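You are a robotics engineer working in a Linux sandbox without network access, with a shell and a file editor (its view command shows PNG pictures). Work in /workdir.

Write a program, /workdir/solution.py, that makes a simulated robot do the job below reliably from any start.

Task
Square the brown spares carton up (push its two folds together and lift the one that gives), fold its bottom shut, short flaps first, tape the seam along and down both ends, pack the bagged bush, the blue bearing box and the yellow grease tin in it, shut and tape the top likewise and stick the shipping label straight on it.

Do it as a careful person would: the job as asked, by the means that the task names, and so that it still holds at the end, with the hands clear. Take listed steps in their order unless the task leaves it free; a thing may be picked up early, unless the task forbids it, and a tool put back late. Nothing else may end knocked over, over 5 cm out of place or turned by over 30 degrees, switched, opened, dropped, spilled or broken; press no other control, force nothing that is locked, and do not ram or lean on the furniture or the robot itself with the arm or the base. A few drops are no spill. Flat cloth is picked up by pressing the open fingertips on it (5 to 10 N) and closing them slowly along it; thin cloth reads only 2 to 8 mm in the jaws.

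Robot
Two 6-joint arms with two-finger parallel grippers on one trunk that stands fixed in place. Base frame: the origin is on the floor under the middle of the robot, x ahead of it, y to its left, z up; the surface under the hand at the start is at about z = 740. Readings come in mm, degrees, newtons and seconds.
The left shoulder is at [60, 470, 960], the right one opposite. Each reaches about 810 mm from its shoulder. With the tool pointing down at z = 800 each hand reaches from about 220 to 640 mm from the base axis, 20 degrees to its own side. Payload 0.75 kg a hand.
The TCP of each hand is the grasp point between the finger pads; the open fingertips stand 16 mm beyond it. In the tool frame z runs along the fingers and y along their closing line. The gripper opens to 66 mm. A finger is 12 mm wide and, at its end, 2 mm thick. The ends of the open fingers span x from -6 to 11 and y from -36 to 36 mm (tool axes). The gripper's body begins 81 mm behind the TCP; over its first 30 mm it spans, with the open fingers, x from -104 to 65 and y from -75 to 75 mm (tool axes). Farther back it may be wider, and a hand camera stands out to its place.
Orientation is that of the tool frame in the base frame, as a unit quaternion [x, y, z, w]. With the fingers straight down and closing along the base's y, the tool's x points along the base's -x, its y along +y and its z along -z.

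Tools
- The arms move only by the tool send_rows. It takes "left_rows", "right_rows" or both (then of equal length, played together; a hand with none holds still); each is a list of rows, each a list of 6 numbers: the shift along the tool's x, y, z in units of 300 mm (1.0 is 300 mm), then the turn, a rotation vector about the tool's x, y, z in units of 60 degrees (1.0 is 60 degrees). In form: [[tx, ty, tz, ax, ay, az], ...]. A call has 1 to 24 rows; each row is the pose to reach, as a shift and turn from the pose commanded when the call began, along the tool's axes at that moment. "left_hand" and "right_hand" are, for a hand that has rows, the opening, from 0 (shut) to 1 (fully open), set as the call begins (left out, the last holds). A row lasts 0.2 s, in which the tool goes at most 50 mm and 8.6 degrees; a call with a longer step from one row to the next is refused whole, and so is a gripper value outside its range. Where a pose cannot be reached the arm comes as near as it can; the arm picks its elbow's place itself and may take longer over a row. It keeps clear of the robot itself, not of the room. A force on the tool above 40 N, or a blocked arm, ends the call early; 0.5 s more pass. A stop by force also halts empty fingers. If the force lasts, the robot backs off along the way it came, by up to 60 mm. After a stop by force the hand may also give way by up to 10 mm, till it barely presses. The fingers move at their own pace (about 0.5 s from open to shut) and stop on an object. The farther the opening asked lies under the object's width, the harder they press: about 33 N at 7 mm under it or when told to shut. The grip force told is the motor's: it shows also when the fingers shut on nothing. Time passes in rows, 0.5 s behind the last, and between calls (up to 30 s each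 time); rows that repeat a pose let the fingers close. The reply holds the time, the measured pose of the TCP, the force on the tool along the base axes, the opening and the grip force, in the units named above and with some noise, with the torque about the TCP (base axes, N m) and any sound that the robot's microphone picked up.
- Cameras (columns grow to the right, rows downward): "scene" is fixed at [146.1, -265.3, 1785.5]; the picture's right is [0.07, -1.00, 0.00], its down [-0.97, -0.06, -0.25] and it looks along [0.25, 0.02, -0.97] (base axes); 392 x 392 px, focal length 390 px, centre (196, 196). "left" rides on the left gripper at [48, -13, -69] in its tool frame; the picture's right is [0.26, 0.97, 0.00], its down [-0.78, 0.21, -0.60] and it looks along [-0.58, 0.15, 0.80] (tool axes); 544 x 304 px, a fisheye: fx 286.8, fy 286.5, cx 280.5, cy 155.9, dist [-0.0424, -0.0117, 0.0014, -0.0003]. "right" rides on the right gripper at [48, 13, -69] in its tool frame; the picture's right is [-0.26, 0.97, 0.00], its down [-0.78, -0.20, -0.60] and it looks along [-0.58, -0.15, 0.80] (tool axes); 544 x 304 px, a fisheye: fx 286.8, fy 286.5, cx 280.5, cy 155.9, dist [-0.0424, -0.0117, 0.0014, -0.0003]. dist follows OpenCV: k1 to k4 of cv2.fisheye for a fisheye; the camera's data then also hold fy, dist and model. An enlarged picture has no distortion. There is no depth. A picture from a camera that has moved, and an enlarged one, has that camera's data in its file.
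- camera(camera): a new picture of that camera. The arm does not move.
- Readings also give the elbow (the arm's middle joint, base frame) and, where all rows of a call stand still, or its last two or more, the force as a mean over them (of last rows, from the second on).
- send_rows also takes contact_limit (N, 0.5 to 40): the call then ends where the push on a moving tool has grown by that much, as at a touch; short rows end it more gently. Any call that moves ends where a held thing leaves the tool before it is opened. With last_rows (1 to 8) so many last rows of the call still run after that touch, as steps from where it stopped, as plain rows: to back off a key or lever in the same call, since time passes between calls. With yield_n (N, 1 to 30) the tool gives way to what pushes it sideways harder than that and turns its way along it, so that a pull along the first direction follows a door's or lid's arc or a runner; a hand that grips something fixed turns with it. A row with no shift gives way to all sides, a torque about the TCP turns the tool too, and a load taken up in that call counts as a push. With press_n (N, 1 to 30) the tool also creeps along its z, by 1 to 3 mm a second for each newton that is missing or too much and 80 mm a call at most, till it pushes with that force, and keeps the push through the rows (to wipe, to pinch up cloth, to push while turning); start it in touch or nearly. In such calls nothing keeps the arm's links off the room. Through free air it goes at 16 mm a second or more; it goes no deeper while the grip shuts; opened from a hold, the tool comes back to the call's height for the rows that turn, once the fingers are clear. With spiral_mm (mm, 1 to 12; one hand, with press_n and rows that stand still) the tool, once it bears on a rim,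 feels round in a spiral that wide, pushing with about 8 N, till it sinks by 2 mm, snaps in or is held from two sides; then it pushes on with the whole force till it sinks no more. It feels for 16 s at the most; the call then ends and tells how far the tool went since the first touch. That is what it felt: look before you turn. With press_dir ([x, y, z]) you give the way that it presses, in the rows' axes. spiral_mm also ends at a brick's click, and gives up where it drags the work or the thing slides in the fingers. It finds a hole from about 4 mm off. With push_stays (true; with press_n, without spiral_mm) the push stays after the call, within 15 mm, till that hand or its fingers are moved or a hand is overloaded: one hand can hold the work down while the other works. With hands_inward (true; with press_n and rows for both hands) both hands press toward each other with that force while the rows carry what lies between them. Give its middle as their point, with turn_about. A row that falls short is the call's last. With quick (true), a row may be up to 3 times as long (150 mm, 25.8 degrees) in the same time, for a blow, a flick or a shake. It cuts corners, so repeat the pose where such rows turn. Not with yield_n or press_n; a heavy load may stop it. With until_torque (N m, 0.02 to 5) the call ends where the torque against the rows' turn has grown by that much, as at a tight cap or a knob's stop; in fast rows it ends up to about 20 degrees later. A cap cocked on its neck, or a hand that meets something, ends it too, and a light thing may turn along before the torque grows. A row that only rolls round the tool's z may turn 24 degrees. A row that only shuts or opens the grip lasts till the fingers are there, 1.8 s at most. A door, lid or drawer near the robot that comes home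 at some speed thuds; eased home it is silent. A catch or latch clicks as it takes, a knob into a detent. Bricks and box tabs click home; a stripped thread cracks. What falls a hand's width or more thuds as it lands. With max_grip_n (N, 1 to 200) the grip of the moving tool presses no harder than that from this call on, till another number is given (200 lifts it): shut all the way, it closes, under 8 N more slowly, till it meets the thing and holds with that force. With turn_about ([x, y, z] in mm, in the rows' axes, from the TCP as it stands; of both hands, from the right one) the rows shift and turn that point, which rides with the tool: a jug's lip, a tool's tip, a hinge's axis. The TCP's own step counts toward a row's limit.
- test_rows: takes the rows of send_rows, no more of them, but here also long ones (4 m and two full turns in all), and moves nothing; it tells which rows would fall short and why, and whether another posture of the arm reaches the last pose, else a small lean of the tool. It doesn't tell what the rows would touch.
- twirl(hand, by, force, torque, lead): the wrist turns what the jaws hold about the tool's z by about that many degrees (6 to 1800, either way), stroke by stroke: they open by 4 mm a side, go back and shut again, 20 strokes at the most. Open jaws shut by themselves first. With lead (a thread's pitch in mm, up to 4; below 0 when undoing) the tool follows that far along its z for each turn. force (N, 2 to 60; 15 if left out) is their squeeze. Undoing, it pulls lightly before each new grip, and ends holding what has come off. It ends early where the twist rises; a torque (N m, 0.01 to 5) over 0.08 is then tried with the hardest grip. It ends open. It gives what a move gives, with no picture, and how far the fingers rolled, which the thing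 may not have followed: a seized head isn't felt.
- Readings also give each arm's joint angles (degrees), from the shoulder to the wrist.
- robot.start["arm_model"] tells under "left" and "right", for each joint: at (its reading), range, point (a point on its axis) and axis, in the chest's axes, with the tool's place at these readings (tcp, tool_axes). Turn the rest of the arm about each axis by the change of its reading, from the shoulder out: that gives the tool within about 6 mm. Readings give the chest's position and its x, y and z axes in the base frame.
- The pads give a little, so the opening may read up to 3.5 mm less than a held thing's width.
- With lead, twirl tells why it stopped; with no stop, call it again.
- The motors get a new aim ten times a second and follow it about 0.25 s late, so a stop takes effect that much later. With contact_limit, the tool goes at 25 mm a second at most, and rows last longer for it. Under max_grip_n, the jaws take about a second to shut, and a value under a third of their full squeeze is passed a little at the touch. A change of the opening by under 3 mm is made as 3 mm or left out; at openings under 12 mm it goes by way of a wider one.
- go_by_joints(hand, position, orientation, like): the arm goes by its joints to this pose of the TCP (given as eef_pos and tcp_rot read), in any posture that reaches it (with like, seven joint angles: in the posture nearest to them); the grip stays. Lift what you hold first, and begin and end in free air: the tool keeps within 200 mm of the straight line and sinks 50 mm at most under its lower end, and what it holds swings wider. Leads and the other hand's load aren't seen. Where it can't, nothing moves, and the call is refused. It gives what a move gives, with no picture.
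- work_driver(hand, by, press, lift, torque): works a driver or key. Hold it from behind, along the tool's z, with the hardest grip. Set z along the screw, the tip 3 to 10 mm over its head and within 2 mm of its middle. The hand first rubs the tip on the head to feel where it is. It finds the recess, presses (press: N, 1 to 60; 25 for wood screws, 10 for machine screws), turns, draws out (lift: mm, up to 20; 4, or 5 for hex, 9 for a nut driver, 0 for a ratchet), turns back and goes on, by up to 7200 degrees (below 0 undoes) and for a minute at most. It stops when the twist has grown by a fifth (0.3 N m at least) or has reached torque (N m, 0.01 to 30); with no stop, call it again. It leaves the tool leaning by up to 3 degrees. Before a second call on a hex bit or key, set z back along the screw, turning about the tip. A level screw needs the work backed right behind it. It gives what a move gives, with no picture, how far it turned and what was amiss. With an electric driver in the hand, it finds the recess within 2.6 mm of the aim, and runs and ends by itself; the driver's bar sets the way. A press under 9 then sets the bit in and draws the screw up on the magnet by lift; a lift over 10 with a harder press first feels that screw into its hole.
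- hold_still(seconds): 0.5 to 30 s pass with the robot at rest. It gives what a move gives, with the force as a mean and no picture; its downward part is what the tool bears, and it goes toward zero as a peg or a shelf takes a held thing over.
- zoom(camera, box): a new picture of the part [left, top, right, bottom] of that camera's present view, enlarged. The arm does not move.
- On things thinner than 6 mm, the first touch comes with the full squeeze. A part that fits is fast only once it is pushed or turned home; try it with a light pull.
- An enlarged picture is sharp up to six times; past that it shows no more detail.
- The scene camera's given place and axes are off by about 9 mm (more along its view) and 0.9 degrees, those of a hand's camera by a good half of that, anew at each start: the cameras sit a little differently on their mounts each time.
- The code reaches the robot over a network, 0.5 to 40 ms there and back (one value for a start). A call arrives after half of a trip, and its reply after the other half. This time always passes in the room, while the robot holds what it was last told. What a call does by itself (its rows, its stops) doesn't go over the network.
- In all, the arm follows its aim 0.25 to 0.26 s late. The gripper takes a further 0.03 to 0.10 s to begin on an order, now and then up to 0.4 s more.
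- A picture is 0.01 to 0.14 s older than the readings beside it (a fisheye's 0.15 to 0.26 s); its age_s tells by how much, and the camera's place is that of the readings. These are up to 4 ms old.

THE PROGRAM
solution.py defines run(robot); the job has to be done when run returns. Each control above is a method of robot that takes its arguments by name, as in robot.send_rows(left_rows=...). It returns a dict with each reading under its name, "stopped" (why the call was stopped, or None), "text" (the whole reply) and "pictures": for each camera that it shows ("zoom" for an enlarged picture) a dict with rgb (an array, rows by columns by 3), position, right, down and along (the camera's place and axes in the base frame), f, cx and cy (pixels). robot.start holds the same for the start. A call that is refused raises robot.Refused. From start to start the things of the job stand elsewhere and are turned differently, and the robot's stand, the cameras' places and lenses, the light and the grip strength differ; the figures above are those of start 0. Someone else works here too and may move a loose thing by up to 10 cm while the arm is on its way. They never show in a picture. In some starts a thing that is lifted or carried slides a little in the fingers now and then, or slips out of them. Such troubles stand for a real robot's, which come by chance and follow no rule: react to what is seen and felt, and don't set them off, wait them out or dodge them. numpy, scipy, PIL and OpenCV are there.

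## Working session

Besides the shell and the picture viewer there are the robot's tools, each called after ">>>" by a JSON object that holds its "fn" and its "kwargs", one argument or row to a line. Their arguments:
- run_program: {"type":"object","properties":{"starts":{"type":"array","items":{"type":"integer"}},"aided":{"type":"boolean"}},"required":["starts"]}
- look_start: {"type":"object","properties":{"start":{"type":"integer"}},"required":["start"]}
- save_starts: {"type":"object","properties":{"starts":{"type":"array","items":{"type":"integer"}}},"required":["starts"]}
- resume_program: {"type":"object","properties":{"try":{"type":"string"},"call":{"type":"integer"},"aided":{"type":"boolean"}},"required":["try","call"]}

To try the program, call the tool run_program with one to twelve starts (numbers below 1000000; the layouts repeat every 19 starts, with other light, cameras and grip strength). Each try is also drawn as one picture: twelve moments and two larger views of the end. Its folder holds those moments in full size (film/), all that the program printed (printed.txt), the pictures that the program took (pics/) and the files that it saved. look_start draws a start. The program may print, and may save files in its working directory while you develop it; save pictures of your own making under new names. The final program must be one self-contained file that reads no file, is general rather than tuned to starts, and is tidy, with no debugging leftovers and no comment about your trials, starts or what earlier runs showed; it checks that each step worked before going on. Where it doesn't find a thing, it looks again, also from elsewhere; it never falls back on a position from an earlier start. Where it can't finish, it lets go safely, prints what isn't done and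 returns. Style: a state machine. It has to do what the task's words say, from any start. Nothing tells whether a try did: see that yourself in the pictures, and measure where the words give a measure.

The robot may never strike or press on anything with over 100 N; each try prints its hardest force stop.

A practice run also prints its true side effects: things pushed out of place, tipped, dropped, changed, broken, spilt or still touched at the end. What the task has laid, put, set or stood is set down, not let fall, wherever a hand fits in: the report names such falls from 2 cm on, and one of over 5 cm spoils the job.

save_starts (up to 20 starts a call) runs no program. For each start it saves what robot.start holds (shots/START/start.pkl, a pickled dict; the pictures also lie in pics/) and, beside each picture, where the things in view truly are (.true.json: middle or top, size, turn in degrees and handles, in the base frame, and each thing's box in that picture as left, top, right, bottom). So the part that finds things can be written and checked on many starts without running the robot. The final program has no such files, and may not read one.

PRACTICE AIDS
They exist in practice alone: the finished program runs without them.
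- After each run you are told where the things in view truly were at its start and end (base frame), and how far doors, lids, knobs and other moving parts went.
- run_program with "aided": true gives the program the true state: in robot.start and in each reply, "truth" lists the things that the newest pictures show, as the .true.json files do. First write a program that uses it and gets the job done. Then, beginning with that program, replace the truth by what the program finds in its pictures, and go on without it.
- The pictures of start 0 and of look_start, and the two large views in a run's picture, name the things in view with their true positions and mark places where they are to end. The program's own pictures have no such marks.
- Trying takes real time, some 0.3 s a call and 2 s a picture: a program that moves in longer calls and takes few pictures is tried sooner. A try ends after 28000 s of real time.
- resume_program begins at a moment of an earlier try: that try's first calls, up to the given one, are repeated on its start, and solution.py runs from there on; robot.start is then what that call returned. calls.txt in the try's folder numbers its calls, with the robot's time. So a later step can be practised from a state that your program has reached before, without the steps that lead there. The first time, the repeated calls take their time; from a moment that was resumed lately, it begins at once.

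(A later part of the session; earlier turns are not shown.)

```bash
cd /workdir; wc -l dev/p*.py; cat dev/p9_job.py
```

```text
    94 dev/p1_geo.py
   271 dev/p2_arm.py
   222 dev/p3_see.py
   177 dev/p4_plan.py
   127 dev/p5_cal.py
   235 dev/p6_find.py
   468 dev/p7_act.py
   466 dev/p8_tool.py
   613 dev/p9_job.py
  2673 total


# ---------------------------------------------------------------- the job

LOOKOUTS = [V(x, y, TABLE) for x, y in ((350, 170), (380, -620), (520, 120), (330, -60), (500, -380), (300, -780), (300, 300))]
STEEP = [V(0, 0, -1), V(0.15, 0.1, -1)]
FROM_ABOVE = [V(0, 0, -1), V(0.4, 0, -1), V(0.3, 0.5, -1), V(0.3, -0.5, -1)]
STEPS = ['square the carton', 'shut and tape its bottom', *(f'pack the {name}' for name in ITEMS), 'shut and tape its top', 'stick the label on']
TRIES, VISITS = 5, 20  # within a step: the most troubles in a state, and the most times that it is entered


class Job:
    """The state machine: each state looks, acts, checks and returns the next state."""

    def __init__(self, robot):
        self.rig = Rig(robot)
        self.calibrated = False
        self.done, self.visits, self.troubles, self.troubled = set(), Counter(), Counter(), False
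        self.table = self.label = self.gun = None
        self.leaflet, self.feeder, self.items = [], [], {}
        self.place, self.angle, self.slide = None, FLAT, None  # the lying carton, and how far it is to slide in the squaring
        self.stance, self.work = None, None  # the squared carton, and where it should stand
        self.top, self.folds, self.tipped = TALL, np.zeros(4), -90  # the height and the flaps of the end that is next, and its tipping
        self.gun_home, self.gun_goal, self.then = None, None, None  # where the gun lay at first, where it is due, and what follows that
        self.stroke = None  # while the gun is in the hand: where it was taken, its transit and its lean on the last wall
        self.held = None  # hand, name and way back of a thing to pack
        self.moved = None  # the thing that was last taken
        self.label_hold = None
        self.strips = self.regrips = 0  # strips of tape on this seam, and grips on the gun in a row that would not do

    def finish(self, step):
        self.done.add(step)
        self.visits, self.troubles = Counter(), Counter()

    # ------------------------------------------------------------ what stands where

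    @property
    def posture(self):
        return self.top, self.folds, self.tipped

    @property
    def unpacked(self):
        return [name for name in ITEMS if f'pack the {name}' not in self.done]

    def blocks(self, *without):
        """The obstacles on the table besides the carton. Where nothing else will do, the fingers may brush the things to pack."""
        slack = 5 * min(2, self.troubles['pack'] + self.troubles['make_room'])
        things = {name: [item_block(name, pose, slack)] for name, pose in self.items.items() if not in_carton(pose)}
        things.update(leaflet=self.leaflet, feeder=self.feeder, gun=[] if self.gun is None else gun_blocks(self.gun))
        return [part for name, parts in things.items() if name not in without for part in parts]

    def carton(self):
        if self.stance is not None:
            return [tipped_block(self.stance, *self.posture)]
        return [] if self.place is None else [tube_block(self.place, self.angle)]

    def park(self, hands=HANDS):
        for hand in hands:
            travel(self.rig, hand, parked(self.rig.arm[hand]), self.blocks() + self.carton())

    def views(self, near, size, hands):
        """Pictures of a place and then of the whole table, from ever more standpoints."""
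        if near is not None:
            yield self.rig.look(near, size)
        yield self.rig.see('scene')
        for point in [near] * (near is not None) + LOOKOUTS:
            hand = min(hands, key=lambda hand: norm(point - SHOULDER[hand]))
            with suppress(Trouble):
                yield look_from(self.rig, hand, point, FROM_ABOVE, 380, self.blocks() + self.carton())

    def seek(self, what, find, near=None, size=400, hands=HANDS):
        """What find() makes out in the first picture that shows it."""
        for view in self.views(near, size, hands):
            found = find(view)
            if found is not None:
                return found
        raise Trouble(f'the {what} is not to be seen')

    def locate_flat(self):
        self.park()
        self.place = self.seek('flat carton', flat_carton)
        self.place = self.seek('flat carton', flat_carton, lying(*self.place, FLAT)[:3, 3], 620)

    def locate_tube(self, angles):
        self.park()
        found = self.seek('carton', lambda view: find_tube(view, self.place, angles), lying(*self.place, 60)[:3, 3], 620)
        self.place, self.angle = found[:3], found[3]
        say('TUBE', found); tr(self.rig)  # DEV

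    def locate_carton(self, hands=HANDS):
        self.park(hands)
        self.stance, self.tipped = self.seek('carton', lambda view: find_stance(view, self.stance, *self.posture),
                                             self.stance[:3, 3] + Z * self.top * 0.7, 520, hands)
        check_stance(self)  # DEV

    def locate_item(self, name):
        def find(view):
            """A thing that the carton hides in part would seem to stand elsewhere."""
            pose = find_item(view, name, self.table)
            sight = pose is not None and np.linspace(pose[:3, 3], view.pose[:3, 3], 80)
            return pose if pose is not None and gap(sight[sight[:, 2] > TABLE + 100], self.carton()) > 20 else None

        known = self.items.get(name)
        seen = self.seek(name, find, None if known is None else known[:3, 3])
        if known is None or norm((seen - known)[:3, 3]) > 12 or name == BOX and abs(wrap(heading(seen) - heading(known), 90)) > 10:
            self.items[name] = seen  # else what a look from close by has shown still holds
        check_item(self, name)  # DEV

    def locate_label(self):
        rough = self.seek('label', lambda view: find_label(view, level(500, 0, TABLE + FEEDER_HEIGHT), 600, 900))
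        self.label = self.seek('label', lambda view: find_label(view, rough, 240, 240), rough[:3, 3], 260)
        self.feeder = feeder_blocks(self.label)

    def locate_gun(self):
        """Find the gun, and look at it from close above until it lies in the picture's middle; twice if it seems to have fallen."""
        point, last = None if self.gun is None else apply(self.gun, GUN_MIDDLE), None
        for attempt in range(5):
            if point is None:
                point = self.seek('tape gun', lambda view: spot_red(view, self.table), hands=['right'])
            view = look_from(self.rig, 'right', point, FROM_ABOVE[attempt % 3:], 350, self.blocks() + self.carton(), WIDE_SIGHT)
            self.gun, aim = find_gun(view, self.table), point
            point = spot_red(view, self.table) if self.gun is None else apply(self.gun, GUN_MIDDLE)
            if self.gun is not None:
                if norm((point - aim)[:2]) < 60 and (lies_flat(self.gun) or last is not None and abs(last[2, 2] - self.gun[2, 2]) < 0.5):
                    check_gun(self)  # DEV
                    return
                last = self.gun
        raise Trouble('the tape gun is not to be made out')

    # ------------------------------------------------------------ moving things

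    def free_spots(self, name, sweep):
        """Places on the table for a thing, clear of the sweep and of all else; first those which both hands reach best."""
        blocks, spots = [TRUNK, *self.blocks(name), *self.carton()], []
        for spot in grid(level(380, 100), 320, 400, 20).reshape(-1, 3):
            room = min(gap(np.r_[spot + 20 * Z, 36][None], blocks), gap(sweep, [item_block(name, shift(*spot))]) - 10)
            if room > 15 and inside(self.table, spot) > 36 and norm(spot - self.items[name][:3, 3]) > 25:
                spots.append((norm(spot[:2] - V(320, 90)) + 4 * max(0, 45 - room), *spot[:2]))
        return [level(x, y, TABLE, 15 + 30 * (rank % 3)) for rank, (_, x, y) in enumerate(sorted(spots))]

    def plan_move(self, hand, name, source, target):
        stance = self.work if self.stance is None else self.stance
        carton = open_carton(stance, LOW + FLAP - CARD) if in_carton(target) else self.carton()
        return plan_carry(self.rig.arm[hand], name, source, target, self.blocks(name) + carton)

    def walled_in(self, name):
        """Whether the standing carton would leave the hands hardly any room to take the thing."""
        blocks = self.blocks(*ITEMS) + [carton_block(self.work, LOW + FLAP)]
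        return all(plan_carry(arm, name, self.items[name], self.items[name], blocks)[0] > 160 for arm in self.rig.arm.values())

    def berth(self, name):
        """The thing's place in the carton; another's, if its own is taken."""
        stance = self.work if self.stance is None else self.stance
        packed = [item_block(*item) for item in self.items.items() if in_carton(item[1])]
        return max((stance @ BERTHS[other] for other in (name, *ITEMS)), key=lambda T: min(gap(T[None, :3, 3] + 10 * Z, packed), 20))

    def close_in(self, hand, name, target):
        """Go and look at a thing from close by, until the hand has a way that puts it right between the jaws; that way and the plan."""
        rig, arm = self.rig, self.rig.arm[hand]
        for _ in range(3):
            source = self.items[name]
            _, plan = self.plan_move(hand, name, source, target)
            expect(plan, f'the {hand} hand finds no way to move the {name}')
            pick, above = plan[0]
            travel(rig, hand, above, self.blocks() + self.carton())
            rig.grip({hand: 66}, 2)
            seen = find_item(rig.see(hand), name, self.table, source)
            self.items[name] = seen = source if seen is None else seen
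            check_item(self, name)  # DEV
            off, across, askew = (seen - source)[:3, 3], (source @ pick)[:3, 1], (name == BOX) * wrap(heading(seen) - heading(source), 90)
            way = item_way(hand, name, shift(*across * (off @ across)) @ source @ turn(z=askew), pick, True)
            if norm(off) < 14 and abs(askew) < 15 and follow(arm, way, above) is not None:
                return way, plan
        raise Trouble(f'the {name} is not where it seems to be')

    def carry(self, hand, name, target):
        way, (_, (put, over)) = self.close_in(hand, name, target)
        self.held, self.moved = (hand, name, way), name
        grasp_item(self.rig, hand, name, way)
        travel(self.rig, hand, over, self.blocks(name) + self.carton())
        release_item(self.rig, hand, name, item_way(hand, name, target, put, False))
        self.held, self.items[name] = None, target

    def set_aside(self, name, sweep, handy):
        """Move a thing to a free spot; if handy, to one from which it can be packed. Tells whether there was one."""
        source, spots = self.items[name], self.free_spots(name, sweep)
        if handy:
            costs = V(*(self.plan_move('right', name, spot, self.berth(name))[0] + rank for rank, spot in enumerate(spots[:45])))
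            spots = [spots[rank] for rank in np.argsort(costs) if costs[rank] < np.inf]
        for spot in spots[:12] if handy else spots[:96:8]:
            cost, hand = min((self.plan_move(hand, name, source, spot)[0], hand) for hand in HANDS)
            if cost < np.inf:
                say('ASIDE', name, hand, source[:2, 3], spot[:2, 3], handy)  # DEV
                self.carry(hand, name, spot)
                return True
        return False

    def set_upright(self):
        """Stand the carton upright where it should stand. If the hands cannot turn it over on the way, only carry it there."""
        for angle in (180, 0) if self.tipped == -180 else (-self.tipped,):
            plan = plan_turn(self.rig, self.stance, self.work, self.posture, angle, self.blocks())
            if all(q is not None for _, _, q in plan.values()):
                turn_carton(self.rig, self.stance, self.work, plan, self.blocks() + self.carton())
                self.stance, self.tipped = self.work, self.tipped + angle
                return
        raise Trouble('the arms find no clear way to turn the carton')

    def astray(self, strict=False):
        """Look at the carton, and set it back if it has wandered or tipped; tells whether it had. After a trouble, less will do."""
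        self.locate_carton()
        off, (far, askew), self.troubled = local(self.work, self.stance), (12, 4) if strict or self.troubled else (45, 15), False
        if not self.tipped and norm(off[:2]) < far and abs(off[5] - 2) < askew:
            return False
        say('ASTRAY', off, self.tipped)  # DEV
        self.set_upright()
        return True

    def plan_taping(self, gun, stance, spare=6):
        return lies_flat(gun) and plan_gun(self.rig.arm['right'], gun, stance, self.top, self.table, self.blocks('gun', *ITEMS), spare)

    def move_gun(self, goal):
        """Bring the gun to the goal, or a step nearer to lying flat there."""
        say('NUDGE', self.gun[:2, 3], round(heading(self.gun)), self.gun[2, :3], '->', goal[:2, 3], round(heading(goal)))  # DEV
        blocks, self.gun_goal = self.blocks('gun') + self.carton(), goal
        if abs(self.gun[2, 2]) < 0.5:
            tip_gun(self.rig, self.gun, self.table, blocks)
        else:
            (shift_gun if lies_flat(self.gun) else swing_gun)(self.rig, self.gun, goal, blocks)
            self.gun = goal

    def lay_gun_back(self):
        rig, (place, way, _) = self.rig, self.stroke
        nearest = int(np.argmin([norm(local(rig.aim('right'), T)) for T in way]))
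        rig.move({'right': way[nearest::-1]}, step=25, swing=5.5, push={'right': gun_push(place, GRIP)})
        release_gun(rig, place)
        self.gun, self.gun_goal, self.stroke = place, None, None

    def set_gun_handy(self, stance, sweep, then):
        places = handy_gun_places(self.gun, self.table, self.blocks('gun') + self.carton(), sweep)
        goal = next((T for T in places[:6] if self.plan_taping(T, stance)), None)
        expect(goal is not None, 'there is no way to lead the tape gun over the carton')
        self.move_gun(goal)
        return self.lay_gun(goal, then)

    def lay_gun(self, goal, then):
        self.gun_goal, self.then = goal, then
        return self.place_gun

    # ------------------------------------------------------------ states: getting ready

    def survey(self):
        self.park()
        views = [self.rig.see(camera) for camera in ('scene', *HANDS)]
        self.table = find_table(views)
        self.locate_label()
        self.leaflet = leaflet_blocks(find_leaflet(views[0], self.label))
        self.locate_flat()
        if not self.calibrated:
            return self.calibrate
        self.gun = find_gun(views[2], self.table)
        self.locate_gun()
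        self.gun_home = self.gun
        for name in ITEMS:
            self.locate_item(name)
        return self.make_room

    def calibrate(self):
        calibrate(self.rig, self.place, self.blocks())
< truncated lines 280-312 >
...e_tube((FLAT, 45, 85))
            if self.angle < 15:
                self.angle = FLAT
                return self.make_room
            slide = next((s for s in (0, 45, 90, 135) if gap(squaring_sweep(self.place, s), self.blocks()) > 6), 0)
        if self.angle < 72:
            self.place, self.angle = square_carton(self.rig, self.place, self.angle, slide, self.blocks()), 85
            self.locate_tube((85, 50))
        expect(72 < self.angle < 108, 'the carton springs back from square')
        self.stance = level(*lying(*self.place, self.angle)[:2, 3], TABLE, self.place[2])
        self.finish('square the carton')
        return self.stand_up

    def stand_up(self):
        """Stand the carton on its top flaps."""
        self.set_upright()
        return self.fold_shorts

    def fold_shorts(self):
        if self.astray():
            return self.fold_shorts
        fold_short_flaps(self.rig, self.stance, self.top, self.blocks())
        self.folds = V(42, 0, 42, 0)
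        return self.crease_shorts

    def crease_shorts(self):
        for flap, side in ((0, 1), (2, -1)):
            if self.folds[flap] < 90:
                if self.astray():
                    return self.crease_shorts
                crease_short_flap(self.rig, self.stance, self.top, side, self.blocks())
                self.folds[flap] = 95
        return self.ready_gun

    def ready_gun(self):
        """Before the left hand is tied up, see that carton and gun lie so that the right hand can tape."""
        if self.astray():
            return self.ready_gun
        self.locate_gun()
        if self.plan_taping(self.gun, self.stance):
            return self.fold_longs
        return self.ready_gun if self.astray(strict=True) else self.set_gun_handy(self.stance, work_room(self.stance), self.ready_gun)

    def fold_longs(self):
        self.locate_carton()
        fold_long_flaps(self.rig, self.stance, self.top, self.blocks())
        self.folds[:] = 90
        return self.take_gun

    # ------------------------------------------------------------ states: the tape

    def take_gun(self):
        """The left hand holds the flaps down meanwhile."""
        rig = self.rig
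        self.locate_carton(['right'])
        expect(abs(local(self.stance, rig.pose('left'))[0]) < 17, 'the left hand does not hold both flaps')
        self.locate_gun()
        plan = self.plan_taping(self.gun, self.stance, 0)
        expect(plan, 'the tape gun does not lie handy')
        lean, via, above = plan
        travel(rig, 'right', above, self.blocks() + self.carton())
        way, self.gun_goal = gun_transit(self.gun, stroke_way(self.stance, self.top, lean)[0], *via), self.gun
        grasp_gun(rig, self.gun)
        tilting, self.stroke, self.gun = gun_tilting(self.gun), (self.gun, way, lean), None
        rig.move({'right': tilting}, step=12, swing=4, push={'right': gun_push(tilting[-1] @ inv(GRIP), GRIP)})
        rig.move({'right': way}, step=25, swing=5.5, push={'right': gun_push(way[-1] @ inv(GRIP), GRIP)})
        return self.tape

    def tape(self):
        """See how the gun sits in the jaws; tape if it sits well, else take it anew. Where only the look fails again and again, tape."""
        rig = self.rig
        rig.stay(['right'], 1)
        expect(rig.width('right') > 10, 'the tape gun has slipped out of the jaws')
        grip = gun_in_hand(rig.see('right'), rig.pose('right'), GRIP)
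        if grip is not None: say('   gun in hand: roller', apply(GRIP @ inv(grip), ROLLER) - ROLLER, local(GRIP, grip)); inhand(rig, grip)  # DEV
        grip = GRIP if grip is None and self.regrips >= 3 else grip
        if grip is not None and norm(local(GRIP, grip)[:3]) < 12 and HANDLE[0] < rig.width('right') < HANDLE[1]:
            spares = {lean: spare_reach(rig.arm['right'], stroke_way(self.stance, self.top, lean, grip)) for lean in LAST_LEANS}
            if spares[LAST_LEANS[-1]] > -16:
                self.regrips = 0
                lean = min(self.stroke[2], next((lean for lean in spares if spares[lean] > 4), LAST_LEANS[-1]))
                Stroke(rig, self.stance, self.top, grip, STRIPS[self.strips]).run(lean)
                return self.return_gun
        print('tape: the tape gun has slid in the jaws')
        say('SLID')  # DEV
        self.regrips += 1
        self.lay_gun_back()
        return self.take_gun

    def return_gun(self):
        self.lay_gun_back()
        self.let_go('left')
        return self.check_tape

    def place_gun(self):
        """See that the gun lies flat at its goal, wherever it lies or has fallen; then go on."""
        if self.stance is not None:
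            self.locate_carton()
        self.locate_gun()
        off = local(self.gun_goal, self.gun)
        if norm(off[:2]) > 25 or norm(off[3:]) > 12:
            self.move_gun(self.gun_goal)
            return self.place_gun
        self.gun_goal = None
        return self.then

    def check_tape(self):
        if self.astray():
            return self.check_tape
        seam = self.stance[:3, 3] + Z * self.top
        view = self.rig.look(seam, 330)
        if unit(view.pose[:3, 3] - seam)[2] < cos(35):
            view = look_from(self.rig, 'right', seam, FROM_ABOVE, 330, self.blocks() + self.carton())
        keep(view, 'seam%d' % self.rig.robot.n)  # DEV
        shares = [taped(view, self.stance @ shift(z=self.top) @ turn(z=90), 2 * END - 12)]
        for hand, side in SIDE.items():
            wall = self.stance @ facing((0, side * END, self.top - 25), side * Y, X)
            directions = [self.stance[:3, :3] @ V(x, -side, -0.7) for x in (0, 0.35, -0.35, 0.7)]
            view = look_from(self.rig, hand, wall[:3, 3], directions, 230, self.blocks() + self.carton())
            keep(view, 'wall%d' % self.rig.robot.n)  # DEV
            shares.append(taped(view, wall, 40))
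        say('TAPE', V(*shares) * 100)  # DEV
        self.strips += 1
        if shares[0] > 0.85 and min(shares) > 0.6:
            self.finish('shut and tape its ' + ('bottom' if self.top == TALL else 'top'))
        else:
            print('check_tape: the tape does not cover the seam and both ends')
            if self.strips < len(STRIPS):
                return self.ready_gun
            if shares[0] < 0.5:
                return None
        self.strips = 0
        return self.turn_over if self.top == TALL else self.lay_gun(self.gun_home, self.take_label)

    def turn_over(self):
        self.top, self.folds, self.tipped = LOW, np.zeros(4), -180
        self.set_upright()
        return self.pack

    # ------------------------------------------------------------ states: the contents

    def pack(self):
        """Pack the next thing, or first bring it within the right hand's reach."""
        if self.astray():
            return self.pack
        for name in self.unpacked:
            self.locate_item(name)
        for name in self.unpacked[::-1 if self.troubles['pack'] > 2 else 1]:
            if self.plan_move('right', name, self.items[name], self.berth(name))[1]:
                self.carry('right', name, self.berth(name))
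                return self.check_packed
            if self.set_aside(name, work_room(self.stance), True):
                return self.pack
        expect(not self.unpacked, 'the hands find no way to pack the rest')
        return self.fold_shorts

    def check_packed(self):
        """Look down into the carton. A thing that was set down in there and is nowhere else, lies hidden."""
        name = self.moved
        if name not in self.unpacked:
            return self.pack
        view = look_from(self.rig, 'right', self.stance[:3, 3] + 20 * Z, STEEP, 360, self.blocks() + self.carton())
        found = find_packed(view, name, self.stance)
        say('   PACKED', name, found is not None)  # DEV
        if found is not None:
            self.items[name] = found
            check_item(self, name)  # DEV
        elif in_carton(self.items[name]):
            self.park()
            with suppress(Trouble):
                self.locate_item(name)
        if in_carton(self.items[name]):
            self.finish(f'pack the {name}')
        return self.pack

    # ------------------------------------------------------------ states: the label

    def take_label(self):
        rig = self.rig
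        if self.astray():
            return self.take_label
        self.locate_label()
        blocks = self.blocks() + self.carton()
        with suppress(Trouble):
            seen = find_label(look_from(rig, 'left', self.label[:3, 3], FROM_ABOVE, 230, blocks), self.label, 200, 160)
            check_label(self, self.label); seen is None or check_label(self, seen)  # DEV
            self.label = self.label if seen is None else seen
        cost, (flip, aside, pitch, across), q = plan_label(rig.arm['left'], self.label, self.stance, self.blocks('feeder'))
        say('LABEL plan', round(min(cost, 999)), flip, aside, pitch, across)  # DEV
        expect(q is not None, 'the left arm finds no clear way to the label')
        self.label_hold = flip, aside, across
        travel(rig, 'left', q, blocks)
        peel_label(rig, peeling_way(self.label, flip, aside, pitch))
        rig.move({'left': laying_way(label_spot(self.stance, across), flip, aside)[0]}, step=25)
        return self.stick_label

    def stick_label(self):
        """See how the label hangs in the jaws; the left hand lays it on, the right one presses it down."""
        rig, (*hold, across) = self.rig, self.label_hold
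        spot = label_spot(self.stance, across)
        rig.settle(['left'])
        hanging = hanging_label(spot)
        seen = find_label(rig.look(hanging[:3, 3], 300), hanging, 220, 180, 18)
        check_label(self, hanging); say('   hangs', seen is not None and local(hanging, seen))  # DEV
        if seen is None and find_label(rig.look(self.label[:3, 3], 260), self.label, 200, 160) is not None:
            print('stick_label: the label is still on its feeder')
            self.let_go('left')
            return self.take_label
        twist = -hold[1] / 12  # jaws that come from aside twist the label a little; only a plain difference from that is believed
        _, y, _, _, _, yaw = V(0, 0, 0, 0, 0, twist) if seen is None else local(hanging, seen)
        way = laying_way(spot @ inv(level(0, y * (abs(y) > 8), 0, yaw if abs(yaw - twist) > 6 else twist)), *hold)

        def make(*dabbing):
            return [dab_at(spot, x, z, *dabbing) for x, z in ((130, 90), (40, 30), (40, 0), (-50, 0))]

        dabbing, q = choose(rig.arm['right'], make, itertools.product((15, 30), (1, -1)), self.blocks(), 50)
        travel(rig, 'right', q, self.blocks() + self.carton())
        rig.grip({'right': 50}, 2)
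        rig.move({'left': way[1:4]}, step=7)
        for x in (40, 15):
            dab(rig, spot, x, *dabbing)
        rig.move({'left': way[4]}, step=2, grip={'left': 14})
        rig.move({'left': way[5]}, step=5)
        rig.move({'left': way[6]}, step=20)
        for x in (-8, -30, -50):
            dab(rig, spot, x, *dabbing)
        rig.move({'right': shift(z=20) @ rig.aim('right')}, step=8, push={'right': NO_PUSH})
        withdraw(rig, 'right')
        return self.check_label

    def check_label(self):
        self.locate_carton()
        lid = self.stance @ shift(z=self.top)
        label = self.seek('label', lambda view: find_label(view, lid @ turn(z=90), 280, 210), lid[:3, 3], 330)
        off = local(lid, label)
        say('LABEL', off); pic(self.rig, 'end', lid[:3, 3], 330); check_label(self, lid)  # DEV
        expect(abs(wrap(off[5], 90)) < 6, 'the label is askew')
        self.park()
        self.finish('stick the label on')
        return None

    # ------------------------------------------------------------ troubles

    def lift_out(self, hand):
        """Raise a hand that is in the carton straight out of it."""
        here = self.rig.aim(hand)
        if self.stance is not None and gap(hand_hull(here)[-2:, :3], self.carton()) < -8:
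            with suppress(Trouble):
                self.rig.move({hand: shift(z=TABLE + self.top + FLAP + 10 - here[2, 3]) @ here}, step=20)

    def let_go(self, hand):
        """Take a hand off whatever it presses or holds."""
        rig, arm = self.rig, self.rig.arm[hand]
        if arm.push.any():
            with suppress(Trouble):
                rig.move({hand: shift(z=-20 * np.sign(arm.push[2])) @ arm.aim}, step=10, push={hand: NO_PUSH})
        if rig.reading[hand + '_grasp_force'] > 5:
            with suppress(Trouble):
                rig.grip({hand: rig.width(hand) + 12})
        arm.load = NO_LOAD
        self.lift_out(hand)
        if arm.pose[2, 3] < TABLE + 300:
            withdraw(rig, hand)

    def put_down(self):
        """Lay what a hand still carries back where it was taken."""
        rig = self.rig
        if self.stroke and rig.width('right') > 10:
            rig.move({'right': shift(z=40) @ rig.aim('right')}, step=15, push={'right': gun_push(rig.aim('right') @ inv(GRIP), GRIP)})
            self.lay_gun_back()
        if self.held and rig.width(self.held[0]) > 25 and len(rig.arm[self.held[0]].load):
            hand, name, way = self.held
            self.lift_out(hand)
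            withdraw(rig, hand, 100)
            travel(rig, hand, choose(rig.arm[hand], lambda: way, [()], [])[1], self.blocks(name) + self.carton())
            release_item(rig, hand, name, way)

    def clear_hands(self):
        with suppress(Trouble):
            self.put_down()
        self.stroke = self.held = None
        for hand in HANDS[::-1]:
            self.let_go(hand)
            with suppress(Trouble):
                self.park([hand])

    def recover(self, state, trouble):
        """Let go safely after a trouble; returns the state to go on from, or None."""
        print(f'{state.__name__}: {trouble}')
        self.troubles[state.__name__] += 1
        self.troubled = True
        self.clear_hands()
        if self.troubles[state.__name__] >= TRIES:
            self.gun_goal = None
            return self.then if state == self.place_gun else None
        then = {self.stand_up: self.fold_shorts, self.fold_longs: self.ready_gun, self.take_gun: self.ready_gun, self.tape: self.check_tape,
                self.return_gun: self.check_tape, self.turn_over: self.pack, self.pack: self.check_packed,
                self.stick_label: self.check_label}.get(state, state)
        return then if self.gun_goal is None or state == self.place_gun else self.lay_gun(self.gun_goal, then)


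def run(robot):
    job = Job(robot)
    state = job.survey
    while state and job.visits[state.__name__] < VISITS:
        job.visits[state.__name__] += 1
        try:
            state = state()
        except Trouble as trouble:
            state = job.recover(state, trouble)
    job.clear_hands()
    left = [step for step in STEPS if step not in job.done]
    print('Not done: ' + '; '.join(left) if left else 'Done.')
```

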